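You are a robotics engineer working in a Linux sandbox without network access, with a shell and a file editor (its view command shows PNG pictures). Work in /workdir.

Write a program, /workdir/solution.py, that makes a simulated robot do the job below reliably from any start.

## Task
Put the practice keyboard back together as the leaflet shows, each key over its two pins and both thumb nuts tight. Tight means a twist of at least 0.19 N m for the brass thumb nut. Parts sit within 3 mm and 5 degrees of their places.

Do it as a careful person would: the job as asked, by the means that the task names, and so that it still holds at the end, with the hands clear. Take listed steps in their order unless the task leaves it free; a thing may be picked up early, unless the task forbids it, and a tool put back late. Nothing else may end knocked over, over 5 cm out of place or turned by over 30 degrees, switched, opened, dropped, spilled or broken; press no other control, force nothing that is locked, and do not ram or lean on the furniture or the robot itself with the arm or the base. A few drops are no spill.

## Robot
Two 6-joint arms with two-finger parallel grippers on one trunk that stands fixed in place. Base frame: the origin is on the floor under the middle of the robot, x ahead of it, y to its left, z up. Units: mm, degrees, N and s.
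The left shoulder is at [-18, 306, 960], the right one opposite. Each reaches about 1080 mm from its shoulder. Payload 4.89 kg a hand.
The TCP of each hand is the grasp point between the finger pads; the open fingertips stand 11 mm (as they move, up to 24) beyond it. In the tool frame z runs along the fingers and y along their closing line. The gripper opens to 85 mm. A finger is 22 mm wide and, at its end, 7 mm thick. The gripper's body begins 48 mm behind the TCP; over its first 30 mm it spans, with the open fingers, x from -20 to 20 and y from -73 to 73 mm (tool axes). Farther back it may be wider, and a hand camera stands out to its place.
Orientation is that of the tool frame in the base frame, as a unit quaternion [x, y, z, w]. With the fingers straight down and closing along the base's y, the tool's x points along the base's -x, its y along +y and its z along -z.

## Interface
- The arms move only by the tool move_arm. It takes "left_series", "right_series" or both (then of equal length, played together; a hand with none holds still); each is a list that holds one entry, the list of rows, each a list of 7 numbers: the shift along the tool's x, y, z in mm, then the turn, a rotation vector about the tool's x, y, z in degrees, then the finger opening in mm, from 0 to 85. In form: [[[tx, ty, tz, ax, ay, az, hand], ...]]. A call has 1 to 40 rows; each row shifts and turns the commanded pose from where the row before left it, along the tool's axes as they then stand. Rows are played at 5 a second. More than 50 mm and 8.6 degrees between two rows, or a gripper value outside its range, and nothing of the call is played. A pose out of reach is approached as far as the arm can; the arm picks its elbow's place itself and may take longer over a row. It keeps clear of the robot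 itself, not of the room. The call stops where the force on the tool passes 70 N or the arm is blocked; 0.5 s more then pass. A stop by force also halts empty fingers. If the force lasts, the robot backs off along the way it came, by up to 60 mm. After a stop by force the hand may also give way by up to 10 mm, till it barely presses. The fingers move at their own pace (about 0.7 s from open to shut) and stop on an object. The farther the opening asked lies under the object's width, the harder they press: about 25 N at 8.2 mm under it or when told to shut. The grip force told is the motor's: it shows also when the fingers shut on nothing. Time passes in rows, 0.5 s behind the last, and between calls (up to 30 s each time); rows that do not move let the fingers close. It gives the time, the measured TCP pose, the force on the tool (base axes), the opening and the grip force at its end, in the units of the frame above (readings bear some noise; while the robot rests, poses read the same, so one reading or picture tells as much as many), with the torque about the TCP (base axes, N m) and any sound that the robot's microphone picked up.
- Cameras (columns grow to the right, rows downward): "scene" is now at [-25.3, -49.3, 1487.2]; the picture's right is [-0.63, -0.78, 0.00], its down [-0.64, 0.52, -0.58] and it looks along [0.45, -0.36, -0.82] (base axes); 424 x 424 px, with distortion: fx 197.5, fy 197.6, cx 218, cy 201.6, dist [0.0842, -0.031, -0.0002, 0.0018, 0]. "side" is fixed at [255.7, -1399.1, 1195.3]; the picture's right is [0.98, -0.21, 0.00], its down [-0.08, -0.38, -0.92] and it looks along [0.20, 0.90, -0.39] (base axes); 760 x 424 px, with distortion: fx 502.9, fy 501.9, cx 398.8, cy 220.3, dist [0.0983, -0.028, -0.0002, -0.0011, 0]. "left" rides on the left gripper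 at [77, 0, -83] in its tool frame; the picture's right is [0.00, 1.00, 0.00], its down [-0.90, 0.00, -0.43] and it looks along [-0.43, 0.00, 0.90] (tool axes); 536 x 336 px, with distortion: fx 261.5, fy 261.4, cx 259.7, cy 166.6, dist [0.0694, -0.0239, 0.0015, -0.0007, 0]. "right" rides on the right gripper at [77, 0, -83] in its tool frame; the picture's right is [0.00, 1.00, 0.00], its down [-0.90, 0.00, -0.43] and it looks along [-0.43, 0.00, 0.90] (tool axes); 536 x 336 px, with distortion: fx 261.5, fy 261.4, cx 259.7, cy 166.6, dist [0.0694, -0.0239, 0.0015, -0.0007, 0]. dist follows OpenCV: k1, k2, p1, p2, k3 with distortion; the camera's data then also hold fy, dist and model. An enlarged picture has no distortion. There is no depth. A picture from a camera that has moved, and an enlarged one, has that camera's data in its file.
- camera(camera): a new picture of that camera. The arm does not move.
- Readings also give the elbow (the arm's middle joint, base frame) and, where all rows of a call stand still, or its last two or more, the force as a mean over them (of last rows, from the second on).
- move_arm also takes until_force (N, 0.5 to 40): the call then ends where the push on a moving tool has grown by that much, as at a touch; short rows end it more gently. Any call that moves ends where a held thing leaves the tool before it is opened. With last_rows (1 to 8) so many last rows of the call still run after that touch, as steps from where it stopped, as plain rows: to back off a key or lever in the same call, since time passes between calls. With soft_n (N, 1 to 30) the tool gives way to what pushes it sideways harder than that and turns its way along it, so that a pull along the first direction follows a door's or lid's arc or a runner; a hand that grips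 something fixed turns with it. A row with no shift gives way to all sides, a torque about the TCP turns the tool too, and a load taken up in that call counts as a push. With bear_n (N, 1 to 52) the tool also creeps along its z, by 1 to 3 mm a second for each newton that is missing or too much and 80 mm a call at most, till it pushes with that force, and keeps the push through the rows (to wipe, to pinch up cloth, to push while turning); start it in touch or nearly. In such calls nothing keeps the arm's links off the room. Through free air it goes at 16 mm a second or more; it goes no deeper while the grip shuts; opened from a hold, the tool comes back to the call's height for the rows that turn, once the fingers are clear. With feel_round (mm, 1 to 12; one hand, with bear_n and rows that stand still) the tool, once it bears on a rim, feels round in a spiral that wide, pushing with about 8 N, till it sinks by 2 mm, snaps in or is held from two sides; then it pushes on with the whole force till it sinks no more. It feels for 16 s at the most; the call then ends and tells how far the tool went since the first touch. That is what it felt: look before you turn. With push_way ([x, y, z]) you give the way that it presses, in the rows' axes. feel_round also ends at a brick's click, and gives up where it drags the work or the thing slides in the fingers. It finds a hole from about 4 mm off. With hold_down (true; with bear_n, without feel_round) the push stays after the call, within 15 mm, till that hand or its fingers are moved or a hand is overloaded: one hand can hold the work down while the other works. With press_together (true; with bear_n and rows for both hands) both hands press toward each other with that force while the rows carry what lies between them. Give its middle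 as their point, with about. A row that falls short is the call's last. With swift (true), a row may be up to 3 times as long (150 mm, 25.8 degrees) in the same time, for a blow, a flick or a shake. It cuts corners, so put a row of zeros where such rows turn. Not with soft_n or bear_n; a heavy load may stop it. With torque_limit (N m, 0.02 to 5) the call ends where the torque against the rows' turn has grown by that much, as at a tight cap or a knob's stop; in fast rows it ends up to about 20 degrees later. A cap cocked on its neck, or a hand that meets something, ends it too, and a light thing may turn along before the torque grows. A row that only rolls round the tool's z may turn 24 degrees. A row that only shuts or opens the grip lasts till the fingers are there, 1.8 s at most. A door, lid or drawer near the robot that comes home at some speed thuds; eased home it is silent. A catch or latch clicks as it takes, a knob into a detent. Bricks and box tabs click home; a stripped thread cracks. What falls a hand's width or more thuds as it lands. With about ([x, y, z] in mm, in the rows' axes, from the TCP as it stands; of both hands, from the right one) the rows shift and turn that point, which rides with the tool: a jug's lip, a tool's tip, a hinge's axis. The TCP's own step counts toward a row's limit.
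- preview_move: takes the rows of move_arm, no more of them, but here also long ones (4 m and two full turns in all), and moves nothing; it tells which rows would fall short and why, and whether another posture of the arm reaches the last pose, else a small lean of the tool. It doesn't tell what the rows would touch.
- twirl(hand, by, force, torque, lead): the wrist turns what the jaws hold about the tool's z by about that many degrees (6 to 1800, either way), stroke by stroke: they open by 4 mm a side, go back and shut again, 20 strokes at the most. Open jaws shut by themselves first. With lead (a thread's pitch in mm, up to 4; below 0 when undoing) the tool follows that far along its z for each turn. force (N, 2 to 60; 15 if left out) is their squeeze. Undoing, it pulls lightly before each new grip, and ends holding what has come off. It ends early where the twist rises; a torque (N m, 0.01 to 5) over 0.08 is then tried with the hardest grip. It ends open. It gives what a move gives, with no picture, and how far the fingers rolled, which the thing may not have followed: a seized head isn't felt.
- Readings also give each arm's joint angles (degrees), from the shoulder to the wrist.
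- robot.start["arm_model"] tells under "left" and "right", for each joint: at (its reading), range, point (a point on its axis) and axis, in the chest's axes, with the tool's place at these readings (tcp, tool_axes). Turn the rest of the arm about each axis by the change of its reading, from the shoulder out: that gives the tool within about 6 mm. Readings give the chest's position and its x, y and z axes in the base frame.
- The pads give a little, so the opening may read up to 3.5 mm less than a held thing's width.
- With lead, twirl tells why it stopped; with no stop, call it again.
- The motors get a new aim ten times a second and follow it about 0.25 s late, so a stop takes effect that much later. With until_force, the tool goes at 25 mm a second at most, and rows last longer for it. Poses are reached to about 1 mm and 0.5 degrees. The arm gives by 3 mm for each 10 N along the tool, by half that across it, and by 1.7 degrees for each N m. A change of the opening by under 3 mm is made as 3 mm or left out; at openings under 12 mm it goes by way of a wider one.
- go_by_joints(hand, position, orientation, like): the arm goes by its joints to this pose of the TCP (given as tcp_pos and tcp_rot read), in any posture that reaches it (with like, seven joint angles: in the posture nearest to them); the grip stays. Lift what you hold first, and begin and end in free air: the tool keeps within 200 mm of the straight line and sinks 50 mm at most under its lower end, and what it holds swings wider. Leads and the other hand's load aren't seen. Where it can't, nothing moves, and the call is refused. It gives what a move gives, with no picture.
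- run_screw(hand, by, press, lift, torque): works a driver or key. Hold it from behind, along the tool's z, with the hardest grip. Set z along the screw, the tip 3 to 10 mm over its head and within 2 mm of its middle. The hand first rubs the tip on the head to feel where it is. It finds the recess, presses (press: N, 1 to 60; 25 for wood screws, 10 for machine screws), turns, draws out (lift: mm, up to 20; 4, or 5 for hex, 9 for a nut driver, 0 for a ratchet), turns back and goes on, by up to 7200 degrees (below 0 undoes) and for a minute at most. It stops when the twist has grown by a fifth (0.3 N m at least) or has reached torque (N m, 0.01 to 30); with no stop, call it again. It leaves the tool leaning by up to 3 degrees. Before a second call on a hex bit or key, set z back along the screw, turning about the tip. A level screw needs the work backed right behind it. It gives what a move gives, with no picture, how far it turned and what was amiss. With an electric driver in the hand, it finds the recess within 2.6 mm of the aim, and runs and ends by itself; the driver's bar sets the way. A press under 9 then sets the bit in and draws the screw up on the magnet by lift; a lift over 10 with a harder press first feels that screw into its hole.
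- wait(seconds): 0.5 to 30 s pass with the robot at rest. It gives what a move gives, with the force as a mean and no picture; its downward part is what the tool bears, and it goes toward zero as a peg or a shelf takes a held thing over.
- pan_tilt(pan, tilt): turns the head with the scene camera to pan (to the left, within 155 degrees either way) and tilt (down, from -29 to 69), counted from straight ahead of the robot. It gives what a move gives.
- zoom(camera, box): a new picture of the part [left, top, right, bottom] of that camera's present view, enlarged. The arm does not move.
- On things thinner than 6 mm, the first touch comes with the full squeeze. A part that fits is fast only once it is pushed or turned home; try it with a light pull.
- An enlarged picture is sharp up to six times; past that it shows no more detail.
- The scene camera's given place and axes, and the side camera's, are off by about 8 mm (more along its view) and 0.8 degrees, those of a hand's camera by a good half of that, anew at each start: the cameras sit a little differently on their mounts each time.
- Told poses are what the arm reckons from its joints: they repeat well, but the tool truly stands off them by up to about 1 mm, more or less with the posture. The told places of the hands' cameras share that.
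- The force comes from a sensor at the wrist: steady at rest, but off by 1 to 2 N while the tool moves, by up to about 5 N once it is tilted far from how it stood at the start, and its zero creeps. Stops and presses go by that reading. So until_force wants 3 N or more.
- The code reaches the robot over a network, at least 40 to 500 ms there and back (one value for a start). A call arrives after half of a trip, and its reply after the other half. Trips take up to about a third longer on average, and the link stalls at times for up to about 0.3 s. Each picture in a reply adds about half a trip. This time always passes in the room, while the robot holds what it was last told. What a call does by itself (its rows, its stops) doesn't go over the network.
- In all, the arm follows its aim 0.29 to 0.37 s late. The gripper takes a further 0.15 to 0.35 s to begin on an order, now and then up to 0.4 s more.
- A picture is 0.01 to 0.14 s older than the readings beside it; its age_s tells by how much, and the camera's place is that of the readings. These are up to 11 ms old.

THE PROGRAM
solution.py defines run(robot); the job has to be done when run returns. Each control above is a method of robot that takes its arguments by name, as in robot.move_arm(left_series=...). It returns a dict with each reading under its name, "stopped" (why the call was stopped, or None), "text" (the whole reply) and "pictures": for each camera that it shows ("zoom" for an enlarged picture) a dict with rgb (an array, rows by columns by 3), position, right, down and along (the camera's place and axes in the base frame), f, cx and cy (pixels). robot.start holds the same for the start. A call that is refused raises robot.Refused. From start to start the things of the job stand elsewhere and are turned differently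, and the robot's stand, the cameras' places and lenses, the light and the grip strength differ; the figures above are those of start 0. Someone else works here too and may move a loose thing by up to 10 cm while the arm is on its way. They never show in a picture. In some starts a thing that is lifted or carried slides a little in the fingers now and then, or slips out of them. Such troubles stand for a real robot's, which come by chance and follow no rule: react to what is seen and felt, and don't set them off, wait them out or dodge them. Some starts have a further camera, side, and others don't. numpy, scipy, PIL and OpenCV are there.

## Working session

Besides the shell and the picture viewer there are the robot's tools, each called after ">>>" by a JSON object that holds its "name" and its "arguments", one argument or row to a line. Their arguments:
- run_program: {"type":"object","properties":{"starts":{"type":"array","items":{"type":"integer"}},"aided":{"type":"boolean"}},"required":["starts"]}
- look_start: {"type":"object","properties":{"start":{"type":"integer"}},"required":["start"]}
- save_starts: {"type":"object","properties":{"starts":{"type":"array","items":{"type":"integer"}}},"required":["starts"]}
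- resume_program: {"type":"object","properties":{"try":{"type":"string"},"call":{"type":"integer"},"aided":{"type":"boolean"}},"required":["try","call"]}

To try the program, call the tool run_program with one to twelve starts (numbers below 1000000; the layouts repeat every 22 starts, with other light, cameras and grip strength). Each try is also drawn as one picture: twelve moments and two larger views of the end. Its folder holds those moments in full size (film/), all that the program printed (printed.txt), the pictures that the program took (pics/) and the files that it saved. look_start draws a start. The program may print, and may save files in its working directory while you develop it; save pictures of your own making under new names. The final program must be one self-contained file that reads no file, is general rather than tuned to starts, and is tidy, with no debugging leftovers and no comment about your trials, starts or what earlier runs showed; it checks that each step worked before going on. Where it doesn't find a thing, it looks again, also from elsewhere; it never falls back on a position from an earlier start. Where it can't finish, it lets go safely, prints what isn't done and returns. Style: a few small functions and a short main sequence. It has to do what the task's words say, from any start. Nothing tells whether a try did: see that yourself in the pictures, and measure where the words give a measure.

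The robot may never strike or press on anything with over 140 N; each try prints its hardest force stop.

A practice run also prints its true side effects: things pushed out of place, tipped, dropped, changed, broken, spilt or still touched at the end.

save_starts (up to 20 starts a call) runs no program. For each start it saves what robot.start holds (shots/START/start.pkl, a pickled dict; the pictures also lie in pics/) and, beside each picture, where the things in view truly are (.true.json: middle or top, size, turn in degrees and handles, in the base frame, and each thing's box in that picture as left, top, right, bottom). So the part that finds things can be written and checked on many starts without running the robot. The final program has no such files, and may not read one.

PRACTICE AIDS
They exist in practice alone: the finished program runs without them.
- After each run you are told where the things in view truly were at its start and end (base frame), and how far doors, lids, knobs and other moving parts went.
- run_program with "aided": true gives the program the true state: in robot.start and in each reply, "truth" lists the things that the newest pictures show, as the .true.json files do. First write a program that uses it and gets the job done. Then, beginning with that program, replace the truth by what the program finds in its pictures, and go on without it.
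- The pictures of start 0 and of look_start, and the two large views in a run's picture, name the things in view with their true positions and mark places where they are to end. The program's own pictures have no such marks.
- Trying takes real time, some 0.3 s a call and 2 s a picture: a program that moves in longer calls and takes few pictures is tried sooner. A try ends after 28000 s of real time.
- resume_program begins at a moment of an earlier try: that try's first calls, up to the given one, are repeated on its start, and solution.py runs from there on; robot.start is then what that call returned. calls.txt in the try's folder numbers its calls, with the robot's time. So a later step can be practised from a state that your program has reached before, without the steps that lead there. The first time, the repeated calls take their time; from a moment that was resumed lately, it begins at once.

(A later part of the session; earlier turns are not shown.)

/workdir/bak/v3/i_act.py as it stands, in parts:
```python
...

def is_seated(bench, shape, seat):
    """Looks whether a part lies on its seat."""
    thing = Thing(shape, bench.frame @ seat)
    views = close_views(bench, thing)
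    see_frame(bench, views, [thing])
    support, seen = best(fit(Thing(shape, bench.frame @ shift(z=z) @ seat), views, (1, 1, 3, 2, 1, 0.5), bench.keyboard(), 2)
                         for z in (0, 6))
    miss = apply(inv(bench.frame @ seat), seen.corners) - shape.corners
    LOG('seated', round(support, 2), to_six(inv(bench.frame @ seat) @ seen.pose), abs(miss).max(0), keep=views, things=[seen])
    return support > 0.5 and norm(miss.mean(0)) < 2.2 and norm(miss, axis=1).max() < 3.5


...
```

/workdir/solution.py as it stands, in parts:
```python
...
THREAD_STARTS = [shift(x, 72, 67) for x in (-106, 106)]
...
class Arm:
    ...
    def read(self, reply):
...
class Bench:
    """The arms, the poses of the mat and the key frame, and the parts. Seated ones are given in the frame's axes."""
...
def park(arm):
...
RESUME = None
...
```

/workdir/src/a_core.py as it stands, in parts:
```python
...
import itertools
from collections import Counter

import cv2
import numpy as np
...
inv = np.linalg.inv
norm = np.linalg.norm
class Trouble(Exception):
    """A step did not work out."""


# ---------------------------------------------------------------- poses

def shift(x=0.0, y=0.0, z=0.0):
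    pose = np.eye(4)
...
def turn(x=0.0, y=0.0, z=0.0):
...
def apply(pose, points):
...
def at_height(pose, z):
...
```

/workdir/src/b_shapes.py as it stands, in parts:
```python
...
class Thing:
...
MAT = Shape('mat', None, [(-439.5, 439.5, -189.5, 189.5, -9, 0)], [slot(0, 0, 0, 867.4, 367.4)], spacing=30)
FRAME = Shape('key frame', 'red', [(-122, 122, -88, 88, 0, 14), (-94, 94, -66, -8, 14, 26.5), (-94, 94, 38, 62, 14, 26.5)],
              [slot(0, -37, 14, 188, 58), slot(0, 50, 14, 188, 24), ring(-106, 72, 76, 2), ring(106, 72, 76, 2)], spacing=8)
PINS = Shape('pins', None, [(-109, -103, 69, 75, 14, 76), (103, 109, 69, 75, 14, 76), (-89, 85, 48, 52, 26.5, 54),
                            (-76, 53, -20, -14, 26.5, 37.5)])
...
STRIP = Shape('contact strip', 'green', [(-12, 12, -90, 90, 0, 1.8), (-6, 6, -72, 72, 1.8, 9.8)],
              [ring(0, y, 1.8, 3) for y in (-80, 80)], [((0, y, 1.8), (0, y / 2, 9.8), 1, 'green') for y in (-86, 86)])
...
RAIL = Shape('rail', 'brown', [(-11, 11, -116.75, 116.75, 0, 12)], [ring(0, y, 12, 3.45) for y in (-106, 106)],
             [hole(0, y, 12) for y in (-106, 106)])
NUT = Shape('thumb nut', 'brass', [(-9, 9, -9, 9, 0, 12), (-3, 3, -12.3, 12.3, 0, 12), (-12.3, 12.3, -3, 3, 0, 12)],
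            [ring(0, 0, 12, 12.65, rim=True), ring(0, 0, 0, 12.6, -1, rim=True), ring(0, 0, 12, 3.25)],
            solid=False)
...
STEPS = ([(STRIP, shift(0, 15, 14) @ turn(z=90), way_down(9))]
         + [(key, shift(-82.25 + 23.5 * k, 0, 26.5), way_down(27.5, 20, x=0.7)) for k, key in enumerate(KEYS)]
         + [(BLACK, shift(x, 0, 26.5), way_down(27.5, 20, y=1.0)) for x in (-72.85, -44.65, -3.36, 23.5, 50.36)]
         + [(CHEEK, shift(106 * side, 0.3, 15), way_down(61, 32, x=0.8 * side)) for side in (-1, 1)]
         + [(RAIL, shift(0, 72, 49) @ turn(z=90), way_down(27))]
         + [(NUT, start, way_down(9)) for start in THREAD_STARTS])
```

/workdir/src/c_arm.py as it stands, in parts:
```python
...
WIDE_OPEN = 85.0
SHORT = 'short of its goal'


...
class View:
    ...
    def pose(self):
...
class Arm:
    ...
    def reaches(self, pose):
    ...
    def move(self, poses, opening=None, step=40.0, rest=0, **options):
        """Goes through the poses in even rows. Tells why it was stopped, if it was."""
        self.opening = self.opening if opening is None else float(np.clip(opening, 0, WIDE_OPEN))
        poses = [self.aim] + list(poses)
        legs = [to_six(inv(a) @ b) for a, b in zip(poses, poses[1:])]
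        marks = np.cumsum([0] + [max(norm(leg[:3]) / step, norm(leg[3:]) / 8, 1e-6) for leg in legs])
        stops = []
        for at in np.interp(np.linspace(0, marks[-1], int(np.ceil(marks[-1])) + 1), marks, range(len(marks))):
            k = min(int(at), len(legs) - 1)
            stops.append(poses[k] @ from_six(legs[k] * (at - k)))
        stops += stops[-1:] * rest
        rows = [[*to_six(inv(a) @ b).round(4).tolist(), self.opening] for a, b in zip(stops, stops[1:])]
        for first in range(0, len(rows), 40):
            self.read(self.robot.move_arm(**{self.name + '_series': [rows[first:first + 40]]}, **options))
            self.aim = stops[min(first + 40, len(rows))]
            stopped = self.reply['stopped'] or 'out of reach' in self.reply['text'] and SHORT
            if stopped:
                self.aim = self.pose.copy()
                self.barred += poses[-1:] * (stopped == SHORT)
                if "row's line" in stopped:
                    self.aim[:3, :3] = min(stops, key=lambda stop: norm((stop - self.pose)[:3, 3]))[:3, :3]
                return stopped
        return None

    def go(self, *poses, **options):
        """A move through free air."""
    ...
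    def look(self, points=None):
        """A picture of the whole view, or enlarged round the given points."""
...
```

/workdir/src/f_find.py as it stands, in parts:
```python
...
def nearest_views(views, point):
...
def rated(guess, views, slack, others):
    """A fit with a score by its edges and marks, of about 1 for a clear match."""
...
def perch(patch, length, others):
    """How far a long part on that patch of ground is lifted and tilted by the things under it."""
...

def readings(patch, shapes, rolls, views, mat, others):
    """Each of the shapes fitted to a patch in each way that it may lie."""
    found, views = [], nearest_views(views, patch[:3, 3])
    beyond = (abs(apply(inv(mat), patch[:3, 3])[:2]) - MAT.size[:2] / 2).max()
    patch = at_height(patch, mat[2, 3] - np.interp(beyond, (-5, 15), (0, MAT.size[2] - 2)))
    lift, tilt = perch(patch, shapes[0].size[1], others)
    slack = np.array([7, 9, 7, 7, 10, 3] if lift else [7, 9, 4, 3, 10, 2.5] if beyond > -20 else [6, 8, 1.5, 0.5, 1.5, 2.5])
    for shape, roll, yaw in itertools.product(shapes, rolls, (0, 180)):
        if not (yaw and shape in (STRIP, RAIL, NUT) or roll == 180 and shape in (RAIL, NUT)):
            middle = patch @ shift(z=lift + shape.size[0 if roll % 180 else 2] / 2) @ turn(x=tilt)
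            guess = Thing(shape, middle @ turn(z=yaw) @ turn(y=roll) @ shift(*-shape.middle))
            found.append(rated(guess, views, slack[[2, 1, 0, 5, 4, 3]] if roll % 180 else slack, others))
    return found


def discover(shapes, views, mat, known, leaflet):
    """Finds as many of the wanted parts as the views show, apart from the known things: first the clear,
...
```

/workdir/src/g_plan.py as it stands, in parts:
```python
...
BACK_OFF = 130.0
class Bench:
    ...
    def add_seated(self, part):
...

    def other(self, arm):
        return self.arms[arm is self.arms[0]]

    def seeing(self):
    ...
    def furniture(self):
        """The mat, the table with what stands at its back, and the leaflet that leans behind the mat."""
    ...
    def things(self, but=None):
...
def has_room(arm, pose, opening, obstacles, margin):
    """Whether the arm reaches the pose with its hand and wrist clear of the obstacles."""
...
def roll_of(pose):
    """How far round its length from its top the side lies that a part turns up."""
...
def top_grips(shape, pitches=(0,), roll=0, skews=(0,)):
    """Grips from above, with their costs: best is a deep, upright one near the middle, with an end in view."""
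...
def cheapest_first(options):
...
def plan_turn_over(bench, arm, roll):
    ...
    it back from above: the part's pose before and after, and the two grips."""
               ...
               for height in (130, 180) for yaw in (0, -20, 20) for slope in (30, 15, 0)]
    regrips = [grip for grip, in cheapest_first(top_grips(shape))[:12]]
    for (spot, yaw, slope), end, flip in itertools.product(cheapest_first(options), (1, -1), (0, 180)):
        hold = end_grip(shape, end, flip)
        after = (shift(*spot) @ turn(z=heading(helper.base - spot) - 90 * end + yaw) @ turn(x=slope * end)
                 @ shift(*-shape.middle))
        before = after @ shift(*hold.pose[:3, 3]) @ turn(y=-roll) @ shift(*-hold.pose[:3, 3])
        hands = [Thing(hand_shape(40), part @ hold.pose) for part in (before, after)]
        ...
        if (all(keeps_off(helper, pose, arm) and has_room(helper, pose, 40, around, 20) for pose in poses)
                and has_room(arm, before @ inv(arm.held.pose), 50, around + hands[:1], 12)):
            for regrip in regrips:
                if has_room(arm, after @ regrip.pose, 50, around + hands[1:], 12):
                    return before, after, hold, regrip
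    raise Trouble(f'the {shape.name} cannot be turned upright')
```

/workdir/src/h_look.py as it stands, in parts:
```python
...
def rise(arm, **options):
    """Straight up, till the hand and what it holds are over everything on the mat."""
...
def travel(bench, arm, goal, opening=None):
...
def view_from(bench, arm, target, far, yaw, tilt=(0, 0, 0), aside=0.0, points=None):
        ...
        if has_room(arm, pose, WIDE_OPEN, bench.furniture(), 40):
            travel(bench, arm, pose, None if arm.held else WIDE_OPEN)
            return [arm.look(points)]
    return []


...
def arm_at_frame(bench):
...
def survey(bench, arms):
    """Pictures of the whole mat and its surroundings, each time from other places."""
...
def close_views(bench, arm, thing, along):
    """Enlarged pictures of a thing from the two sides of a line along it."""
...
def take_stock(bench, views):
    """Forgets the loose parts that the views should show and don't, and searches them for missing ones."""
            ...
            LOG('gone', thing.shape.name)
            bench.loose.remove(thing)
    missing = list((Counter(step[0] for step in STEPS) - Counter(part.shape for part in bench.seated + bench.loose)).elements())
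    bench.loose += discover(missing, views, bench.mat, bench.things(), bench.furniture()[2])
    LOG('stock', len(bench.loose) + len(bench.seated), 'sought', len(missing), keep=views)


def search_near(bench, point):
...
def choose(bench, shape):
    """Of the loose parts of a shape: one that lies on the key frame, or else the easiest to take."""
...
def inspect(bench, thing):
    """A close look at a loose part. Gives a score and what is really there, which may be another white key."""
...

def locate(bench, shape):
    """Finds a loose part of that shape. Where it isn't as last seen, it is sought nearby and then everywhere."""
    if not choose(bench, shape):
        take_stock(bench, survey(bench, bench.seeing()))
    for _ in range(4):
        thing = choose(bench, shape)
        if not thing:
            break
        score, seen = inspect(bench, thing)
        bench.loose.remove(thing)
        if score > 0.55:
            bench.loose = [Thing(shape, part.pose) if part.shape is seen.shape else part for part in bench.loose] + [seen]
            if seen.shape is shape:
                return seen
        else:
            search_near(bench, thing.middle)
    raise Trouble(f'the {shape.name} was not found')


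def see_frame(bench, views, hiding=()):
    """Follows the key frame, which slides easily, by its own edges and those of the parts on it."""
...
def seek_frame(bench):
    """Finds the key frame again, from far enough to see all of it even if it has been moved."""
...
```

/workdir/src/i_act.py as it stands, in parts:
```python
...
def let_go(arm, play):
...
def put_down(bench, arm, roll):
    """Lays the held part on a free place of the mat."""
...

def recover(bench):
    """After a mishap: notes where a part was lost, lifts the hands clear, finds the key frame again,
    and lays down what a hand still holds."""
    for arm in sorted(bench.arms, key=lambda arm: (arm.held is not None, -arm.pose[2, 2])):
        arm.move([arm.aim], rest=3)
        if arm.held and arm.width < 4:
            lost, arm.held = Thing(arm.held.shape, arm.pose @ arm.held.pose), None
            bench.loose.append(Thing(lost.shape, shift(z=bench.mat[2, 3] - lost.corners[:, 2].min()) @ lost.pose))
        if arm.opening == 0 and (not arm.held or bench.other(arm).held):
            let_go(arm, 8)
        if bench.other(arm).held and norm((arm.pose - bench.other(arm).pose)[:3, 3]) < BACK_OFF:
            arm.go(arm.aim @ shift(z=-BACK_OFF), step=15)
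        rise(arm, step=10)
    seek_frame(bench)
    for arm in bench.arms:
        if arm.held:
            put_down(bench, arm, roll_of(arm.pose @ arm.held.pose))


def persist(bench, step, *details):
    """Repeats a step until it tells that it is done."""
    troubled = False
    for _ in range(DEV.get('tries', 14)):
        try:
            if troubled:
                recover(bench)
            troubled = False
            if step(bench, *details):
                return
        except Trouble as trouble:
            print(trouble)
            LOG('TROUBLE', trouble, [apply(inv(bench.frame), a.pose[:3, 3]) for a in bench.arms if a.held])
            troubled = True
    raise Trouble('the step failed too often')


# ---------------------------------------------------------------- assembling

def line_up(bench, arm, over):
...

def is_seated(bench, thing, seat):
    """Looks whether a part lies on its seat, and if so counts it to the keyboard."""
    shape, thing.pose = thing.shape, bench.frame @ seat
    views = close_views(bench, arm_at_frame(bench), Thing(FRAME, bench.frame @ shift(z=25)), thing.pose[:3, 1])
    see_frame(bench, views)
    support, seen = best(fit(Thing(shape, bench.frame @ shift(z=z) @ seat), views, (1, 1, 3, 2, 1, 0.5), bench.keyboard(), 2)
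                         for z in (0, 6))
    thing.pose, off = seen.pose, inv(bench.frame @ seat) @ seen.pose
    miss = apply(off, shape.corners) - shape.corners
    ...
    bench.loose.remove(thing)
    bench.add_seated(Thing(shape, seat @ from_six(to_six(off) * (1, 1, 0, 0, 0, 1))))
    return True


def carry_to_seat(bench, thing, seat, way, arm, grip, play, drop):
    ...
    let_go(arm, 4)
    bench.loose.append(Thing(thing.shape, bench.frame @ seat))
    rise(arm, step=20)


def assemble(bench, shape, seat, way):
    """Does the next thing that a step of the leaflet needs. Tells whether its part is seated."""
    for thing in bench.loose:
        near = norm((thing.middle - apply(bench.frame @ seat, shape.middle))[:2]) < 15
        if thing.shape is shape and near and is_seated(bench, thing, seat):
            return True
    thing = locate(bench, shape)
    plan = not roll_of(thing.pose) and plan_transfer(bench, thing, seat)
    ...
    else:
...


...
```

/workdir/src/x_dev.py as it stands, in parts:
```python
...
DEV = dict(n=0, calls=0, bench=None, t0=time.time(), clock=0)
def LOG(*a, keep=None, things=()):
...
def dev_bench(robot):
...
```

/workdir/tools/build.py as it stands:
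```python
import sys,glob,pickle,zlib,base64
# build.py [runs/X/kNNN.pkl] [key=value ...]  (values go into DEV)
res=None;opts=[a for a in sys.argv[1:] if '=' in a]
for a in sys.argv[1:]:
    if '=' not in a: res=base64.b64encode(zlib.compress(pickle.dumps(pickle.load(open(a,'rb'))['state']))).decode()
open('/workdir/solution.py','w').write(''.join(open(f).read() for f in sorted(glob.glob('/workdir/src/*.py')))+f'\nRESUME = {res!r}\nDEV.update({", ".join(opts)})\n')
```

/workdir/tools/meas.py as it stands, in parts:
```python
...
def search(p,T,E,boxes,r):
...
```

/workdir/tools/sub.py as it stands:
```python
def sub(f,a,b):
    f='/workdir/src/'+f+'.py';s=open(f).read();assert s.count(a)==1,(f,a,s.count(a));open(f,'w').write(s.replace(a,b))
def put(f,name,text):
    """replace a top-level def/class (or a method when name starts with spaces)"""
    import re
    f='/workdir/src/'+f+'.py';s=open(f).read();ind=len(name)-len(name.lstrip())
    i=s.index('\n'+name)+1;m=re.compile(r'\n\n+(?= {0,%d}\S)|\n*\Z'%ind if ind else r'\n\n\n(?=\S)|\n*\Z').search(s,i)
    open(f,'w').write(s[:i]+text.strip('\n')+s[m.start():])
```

>>> {"name": "run_program", "arguments": {
  "starts": [17]
}}

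```text
start 17: the program ran to its end; ended at 17 s after 70 calls; force stops 0; side effects: none; picture: runs/024_start17/film.png
truly, at the start (base frame, mm): key frame middle [433.0, -550.0, 798.0], turned -90.0 degrees; red dot key middle [340.0, -258.0, 769.0], turned -90.0 degrees; black key middle [309.0, -731.0, 775.0], turned 88.0 degrees; orange dot key middle [530.0, -314.0, 769.0], turned -90.0 degrees; black key middle [329.0, -778.0, 775.0], turned -90.0 degrees; yellow dot key middle [340.0, -146.0, 769.0], turned -90.0 degrees; green dot key middle [340.0, -370.0, 769.0], turned -90.0 degrees; black key middle [329.0, -826.0, 775.0], turned -90.0 degrees; teal dot key middle [530.0, -258.0, 769.0], turned -90.0 degrees; black key middle [329.0, -874.0, 775.0], turned -90.0 degrees; blue dot key middle [340.0, -202.0, 769.0], turned -90.0 degrees; black key middle [401.0, -1022.0, 756.0], turned 94.0 degrees; purple dot key middle [530.0, -370.0, 769.0], turned -90.0 degrees; wide red dot key middle [340.0, -314.0, 769.0], turned -90.0 degrees; contact strip middle [450.0, -840.0, 764.0], turned -90.0 degrees; cheek block middle [530.0, -202.0, 776.0], turned -90.0 degrees
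truly, at the end (base frame, mm): key frame middle [433.0, -550.0, 798.0], turned -90.0 degrees; red dot key middle [340.0, -258.0, 769.0], turned -90.0 degrees; black key middle [309.0, -731.0, 775.0], turned 88.0 degrees; orange dot key middle [530.0, -314.0, 769.0], turned -90.0 degrees; black key middle [329.0, -778.0, 775.0], turned -90.0 degrees; yellow dot key middle [340.0, -146.0, 769.0], turned -90.0 degrees; green dot key middle [340.0, -370.0, 769.0], turned -90.0 degrees; black key middle [329.0, -826.0, 775.0], turned -90.0 degrees; teal dot key middle [530.0, -258.0, 769.0], turned -90.0 degrees; black key middle [329.0, -874.0, 775.0], turned -90.0 degrees; blue dot key middle [340.0, -202.0, 769.0], turned -90.0 degrees; black key middle [401.0, -1022.0, 756.0], turned 94.0 degrees; purple dot key middle [530.0, -370.0, 769.0], turned -90.0 degrees; wide red dot key middle [340.0, -314.0, 769.0], turned -90.0 degrees; contact strip middle [450.0, -840.0, 764.0], turned -90.0 degrees; cheek block middle [530.0, -202.0, 776.0], turned -90.0 degrees
```

```bash
cd /workdir && cut -c1-260 runs/024*/log.txt
```

```text
[4|10|10] 5 left left hand would fall short: row 21, 22, 23, 24, 25, 26, 27, 28, 29, 30, 31, 32, 33 (row 21: joint 3 at its end (1 is at the shoulder); short by 13.0 mm and 0.0 degrees; another posture of the arm reaches the last pose)
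[4|10|15] 11 left left hand would fall short: row 21, 22, 23, 24, 25, 26, 27, 28, 29, 30, 31, 32, 33 (row 21: joint 3 at its end (1 is at the shoulder); short by 13.0 mm and 0.0 degrees; another posture of the arm reaches the last pose)
[4|10|22] end
```

```bash
cd /workdir && export OMP_NUM_THREADS=1; cat > tools/e1.py <<'E'
from sub import *
sub('g_plan',"""                and has_room(arm, before @ inv(arm.held.pose), 50, around + hands[:1], 12)):
            for regrip in regrips:
                if has_room(arm, after @ regrip.pose, 50, around + hands[1:], 12):
""","""                and serves(before @ inv(arm.held.pose), hands[0])):
            for regrip in regrips:
                if serves(after @ regrip.pose, hands[1]):
""")
sub('g_plan',"""    regrips = [grip for grip, in cheapest_first(top_grips(shape))[:12]]
""","""    regrips = [grip for grip, in cheapest_first(top_grips(shape))[:12]]

    def serves(tool, other_hand):
        return arm.reaches(shift(*after[:3, 2] * 70) @ tool) and has_room(arm, tool, 50, around + [other_hand], 12)

""")
sub('g_plan',"""    def other(self, arm):""","""    def missing(self):
        found = Counter(part.shape for part in self.seated + self.loose)
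        return list((Counter(step[0] for step in STEPS) - found).elements())

    def other(self, arm):""")
sub('h_look',"""    missing = list((Counter(step[0] for step in STEPS) - Counter(part.shape for part in bench.seated + bench.loose)).elements())
    bench.loose += discover(missing, views, bench.mat, bench.things(), bench.furniture()[2])
    LOG('stock', len(bench.loose) + len(bench.seated), 'sought', len(missing), keep=views)
""","""    LOG('sought', len(bench.missing()))
    bench.loose += discover(bench.missing(), views, bench.mat, bench.things(), bench.furniture()[2])
    LOG('stock', len(bench.loose) + len(bench.seated), keep=views)
""")
put('h_look','def locate','''
def locate(bench, shape):
    """Finds a loose part of that shape. Where one is missing, it is sought nearby and then everywhere."""
    last_seen = bench.frame[:3, 3]
    for _ in range(4):
        if shape in bench.missing():
            search_near(bench, last_seen)
        if shape in bench.missing():
            take_stock(bench, survey(bench, bench.seeing()))
        thing = choose(bench, shape)
        if not thing:
            break
        (score, seen), last_seen = inspect(bench, thing), thing.middle
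        bench.loose.remove(thing)
        if score > 0.55:
            bench.loose = [Thing(shape, part.pose) if part.shape is seen.shape else part for part in bench.loose] + [seen]
            if seen.shape is shape:
                return seen
    raise Trouble(f'the {shape.name} was not found')
''')
sub('h_look',"""            travel(bench, arm, pose, None if arm.held else WIDE_OPEN)
            return [arm.look(points)]
""","""            with suppress(OutOfReach):
                travel(bench, arm, pose, None if arm.held else WIDE_OPEN)
                return [arm.look(points)]
""")
sub('a_core','''    """A step did not work out."""
''','''    """A step did not work out."""


class OutOfReach(Trouble):
    """An arm fell short of its goal."""
''')
sub('a_core',"from collections import Counter\n","from collections import Counter\nfrom contextlib import suppress\n")
sub('c_arm',"SHORT = 'short of its goal'\n","")
sub('c_arm',"""            stopped = self.reply['stopped'] or 'out of reach' in self.reply['text'] and SHORT
            if stopped:
                self.aim = self.pose.copy()
                self.barred += poses[-1:] * (stopped == SHORT)
                if "row's line" in stopped:
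                    self.aim[:3, :3] = min(stops, key=lambda stop: norm((stop - self.pose)[:3, 3]))[:3, :3]
                return stopped
        return None
""","""            if 'out of reach' in self.reply['text']:
                self.aim = self.pose.copy()
                self.barred.append(poses[-1])
                raise OutOfReach(f'the {self.name} arm fell short of its goal')
            if self.reply['stopped']:
                self.aim = self.pose.copy()
                if "row's line" in self.reply['stopped']:
                    self.aim[:3, :3] = min(stops, key=lambda stop: norm((stop - self.pose)[:3, 3]))[:3, :3]
                break
        return self.reply['stopped']
""")
put('f_find','def readings','''
def readings(patch, shapes, rolls, views, mat, others):
    """Each of the shapes fitted to a patch in each way that it may lie: on the pins' tips, or between them."""
    found, views = [], nearest_views(views, patch[:3, 3])
    beyond = (abs(apply(inv(mat), patch[:3, 3])[:2]) - MAT.size[:2] / 2).max()
    patch = at_height(patch, mat[2, 3] - np.interp(beyond, (-5, 15), (0, MAT.size[2] - 2)))
    rests = {perch(patch, shapes[0].size[1], [other for other in others if other.shape is not but]) for but in (None, PINS)}
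    for shape, roll, yaw, (lift, tilt) in itertools.product(shapes, rolls, (0, 180), rests):
        slack = np.array([7, 9, 7, 7, 10, 3] if lift else [7, 9, 4, 3, 10, 2.5] if beyond > -20 else [6, 8, 1.5, 0.5, 1.5, 2.5])
        if not (yaw and shape in (STRIP, RAIL, NUT) or roll == 180 and shape in (RAIL, NUT)):
            middle = patch @ shift(z=lift + shape.size[0 if roll % 180 else 2] / 2) @ turn(x=tilt)
            guess = Thing(shape, middle @ turn(z=yaw) @ turn(y=roll) @ shift(*-shape.middle))
            found.append(rated(guess, views, slack[[2, 1, 0, 5, 4, 3]] if roll % 180 else slack, others))
    return found
''')
put('i_act','def recover','''
def recover(bench):
    """After a mishap: takes the hands clear, finds the key frame again, lays down what a hand still holds,
    and looks at what lies where it happened."""
    place = min((arm.pose[:3, 3] for arm in bench.arms), key=lambda point: point[2])
    for arm in sorted(bench.arms, key=lambda arm: (arm.held is not None, -arm.pose[2, 2])):
        other = bench.other(arm)
        arm.move([arm.aim], rest=3)
        if arm.opening == 0 and (arm.width < 4 or other.held or not arm.held):
            let_go(arm, 8)
        if not arm.held and norm((arm.pose - other.pose)[:3, 3]) < 200:
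            arm.go(arm.aim @ shift(z=-BACK_OFF), step=15)
        rise(arm, step=10)
    seek_frame(bench)
    for arm in bench.arms:
        if arm.held:
            put_down(bench, arm, roll_of(arm.pose @ arm.held.pose))
    search_near(bench, place)
''')
put('i_act','def persist','''
def persist(bench, step, *details):
    """Repeats a step until it tells that it is done."""
    troubled = False
    for arm in bench.arms:
        arm.barred.clear()
    for _ in range(DEV.get('tries', 14)):
        try:
            if troubled:
                recover(bench)
            troubled = False
            if step(bench, *details):
                return
        except (Trouble, bench.robot.Refused) as trouble:
            print(trouble)
            LOG('TROUBLE', trouble, [apply(inv(bench.frame), a.pose[:3, 3]) for a in bench.arms if a.held])
            troubled = True
    raise Trouble('the step failed too often')
''')
sub('i_act',"def is_seated(bench, thing, seat):","def is_seated(bench, shape, seat):")
sub('i_act',"""    shape, thing.pose = thing.shape, bench.frame @ seat
    views = close_views(bench, arm_at_frame(bench), Thing(FRAME, bench.frame @ shift(z=25)), thing.pose[:3, 1])
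""","""    views = close_views(bench, arm_at_frame(bench), Thing(FRAME, bench.frame @ shift(z=25)), (bench.frame @ seat)[:3, 1])
""")
sub('i_act',"thing.pose, off = seen.pose, inv(bench.frame @ seat) @ seen.pose","off = inv(bench.frame @ seat) @ seen.pose")
sub('i_act',"""    bench.loose.remove(thing)
    bench.add_seated(""","""    bench.add_seated(""")
sub('i_act',"""    bench.loose.append(Thing(thing.shape, bench.frame @ seat))
""","")
sub('i_act',"""    for thing in bench.loose:
        near = norm((thing.middle - apply(bench.frame @ seat, shape.middle))[:2]) < 15
        if thing.shape is shape and near and is_seated(bench, thing, seat):
            return True
""","""    middle = apply(bench.frame @ seat, shape.middle)
    there = [thing for thing in bench.loose if thing.shape is shape and norm((thing.middle - middle)[:2]) < 15]
    if (there or shape in bench.missing()) and is_seated(bench, shape, seat):
        bench.loose = [thing for thing in bench.loose if thing not in there]
        return True
""")
E
cd tools && python e1.py; cd ..; for a in "56 14 15" "46 16 17"; do set -- $a; awk "/STEP $2/,/STEP $3/" runs/021_start$1/log.txt | grep -B4 "lowered\|closed\|pregrasp" | grep -v "^--\|move_arm\|frame" | cut -d']' -f2- | cut -c1-110; done
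```

```text
 === STEP 14 cheek block #150
 close 0.95 cheek block [-0.07 -1.68 -0.15 -0.37  0.82 -0.2 ] at [-464.  -79.    9.] 0 #151
 pregrasp left (10, 9, 180, 0, 0, 0) 14 0.67 [ 0.62 -0.25  0.07  0.2  -0.06 -0.12] #152
    down [ 0.16  1.02  0.41 -0.03  0.01  0.08]
    closed 22.0 [0.51 0.56 0.28]
    held 0.8 0.82 [ 0.3   0.03  0.01  0.03  0.13 -0.04] #154
    miss [0.37 0.35 0.5 ]
 lowered -50.4 drop 6.5 [-0.1  1.   0.3]
    held 0.8 0.81 [ 0.15  0.23  0.    0.11  0.09 -0.05] #156
    miss [0.55 0.11 0.91]
 lowered -26.7 drop 6.5 [ 0.  -0.3 -1.4]
    held 0.79 0.81 [ 0.38  0.05  0.    0.11  0.06 -0.15] #159
    miss [0.16 0.26 0.54]
 lowered -25.8 drop 6.5 [ 0.3  0.  -1.5]
    held 0.77 0.8 [ 0.55  0.22  0.    0.11  0.07 -0.32] #161
    miss [0.39 0.3  0.87]
 lowered -37.1 drop 6.5 [-0.7 -1.  -0.6]
    held 0.78 0.8 [ 0.41 -0.17  0.    0.13  0.04 -0.31] #163
    miss [0.46 0.4  1.29]
 lowered -49.0 drop 6.5 [-0.4  0.8 -0.8]
    miss [1.29 0.96 3.83]
    held 0.76 0.78 [ 0.57  0.15  0.    0.17  0.05 -0.25] #165
    miss [0.34 0.45 0.21]
 lowered 1.2 drop 6.5 [ 0.   0.1 -1. ]
 === STEP 16 rail #146
 close 0.93 rail [-0.89  0.02  0.74  0.32  3.93  0.09] at [295.  72.   6.] 0 #147
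 pregrasp right (40, 9, 180, 0, 0, 0) 14 0.72 [ 0.6  -0.11  0.   -0.02  0.   -0.03] #148
    down [-0.28  0.01  0.39  0.07  0.19 -0.1 ]
    closed 22.0 [-0.79 -0.24  0.49]
    held 0.73 0.75 [-0.28  0.02 -0.    0.03 -0.01 -0.24] #150
    miss [0.22 0.54 1.19]
 lowered -3.2 drop 3.5 [-1.3  0.  -0.3]
    held 0.73 0.74 [ 0.15  0.01 -0.01  0.02 -0.   -0.14] #154
    miss [0.43 0.48 0.97]
 lowered -13.7 drop 3.5 [-3.9 -1.5  1.3]
    held 0.7 0.72 [ 0.1   0.32  0.    0.09  0.   -0.16] #160
    miss [1.16 0.25 0.85]
 lowered -20.8 drop 3.5 [-1.4 -0.4  0.1]
    held 0.72 0.74 [-0.18  0.34 -0.01  0.01 -0.01 -0.1 ] #166
    miss [1.2  0.11 0.75]
 lowered -20.8 drop 3.5 [-0.2 -0.1  1.3]
    held 0.71 0.72 [ 0.23  0.33 -0.    0.05 -0.   -0.05] #169
    miss [0.48 0.48 0.66]
 lowered -21.6 drop 3.5 [-0.5 -0.2  0.9]
    miss [1.12 0.51 0.59]
    held 0.72 0.73 [ 0.01  0.06 -0.01  0.04 -0.01 -0.15] #174
    miss [0.7  0.65 0.46]
 lowered 1.6 drop 3.5 [-0.6  0.3 -0.5]
```

```bash
cd /workdir && export OMP_NUM_THREADS=1; cat > src/y_main.py <<'E'
def withdraw(bench):
    """Lays down what a hand still holds and takes both hands clear of the work."""
    if any(arm.opening == 0 for arm in bench.arms):
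        with suppress(Trouble, bench.robot.Refused):
            recover(bench)
    for arm in bench.arms:
        with suppress(Trouble, bench.robot.Refused):
            park(arm)


def run(robot):
    bench = Bench(robot)
    bench = dev_bench(robot)  # DEV
    nuts = [Thing(NUT, start) for start in THREAD_STARTS]
    try:
        look_over(bench)
        for step in STEPS:
            if STEPS_DONE(step): continue  # DEV
            LOG('=== STEP', len(bench.seated), step[0].name, keep=[])
            persist(bench, assemble, *step)
        while nuts:
            LOG('=== STEP', 19, 'tighten', keep=[])
            persist(bench, tighten, nuts[0])
            persist(bench, tighten, nuts[0])  # a fresh grip has to find it tight as well
            nuts.pop(0)
        print('The keyboard is together and both thumb nuts are tight.')
        LOG('DONE')
    except (Trouble, robot.Refused) as trouble:
        left = [f'seating the {shape.name}' for shape, _, _ in STEPS[len(bench.seated):]]
        print(f'Stopped: {trouble}. Not done: {", ".join(left + ["tightening a thumb nut"] * len(nuts))}.')
        LOG('STOPPED', trouble)
    except Exception: return LOG(traceback.format_exc()[-700:])  # DEV
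    withdraw(bench)
E
cat >> src/x_dev.py <<'E'
def STEPS_DONE(step):
    k = [s is step for s in STEPS].index(True)
    if k >= DEV.get('upto', 99): raise SystemError('upto')
    return k < len(DEV['bench'].seated)
_look_over = look_over
def look_over(bench):
    if not RESUME: _look_over(bench)


E
cat > tools/final.py <<'E'
import glob,re
# builds the finished solution.py: src without the development lines
s=''.join(open(f).read() for f in sorted(glob.glob('/workdir/src/*.py')) if 'x_dev' not in f)
s=''.join(l for l in s.splitlines(True) if not re.search(r'^\s*LOG\(|# DEV|grip\.about =|thing\.score =',l))
s=s.replace("DEV.get('tries', 14)","14").rstrip()+'\n'
assert 'DEV' not in s and 'LOG' not in s
compile(s,'solution.py','exec');open('/workdir/solution.py','w').write(s)
E
python tools/final.py && wc solution.py && python -m pyflakes solution.py 2>&1 | head; python tools/t40.py | grep -c NONE; python tools/build.py limit=5000 && python -c "import solution"
```

```text
 1399  9217 69947 solution.py
python3.13: No module named pyflakes
0
```

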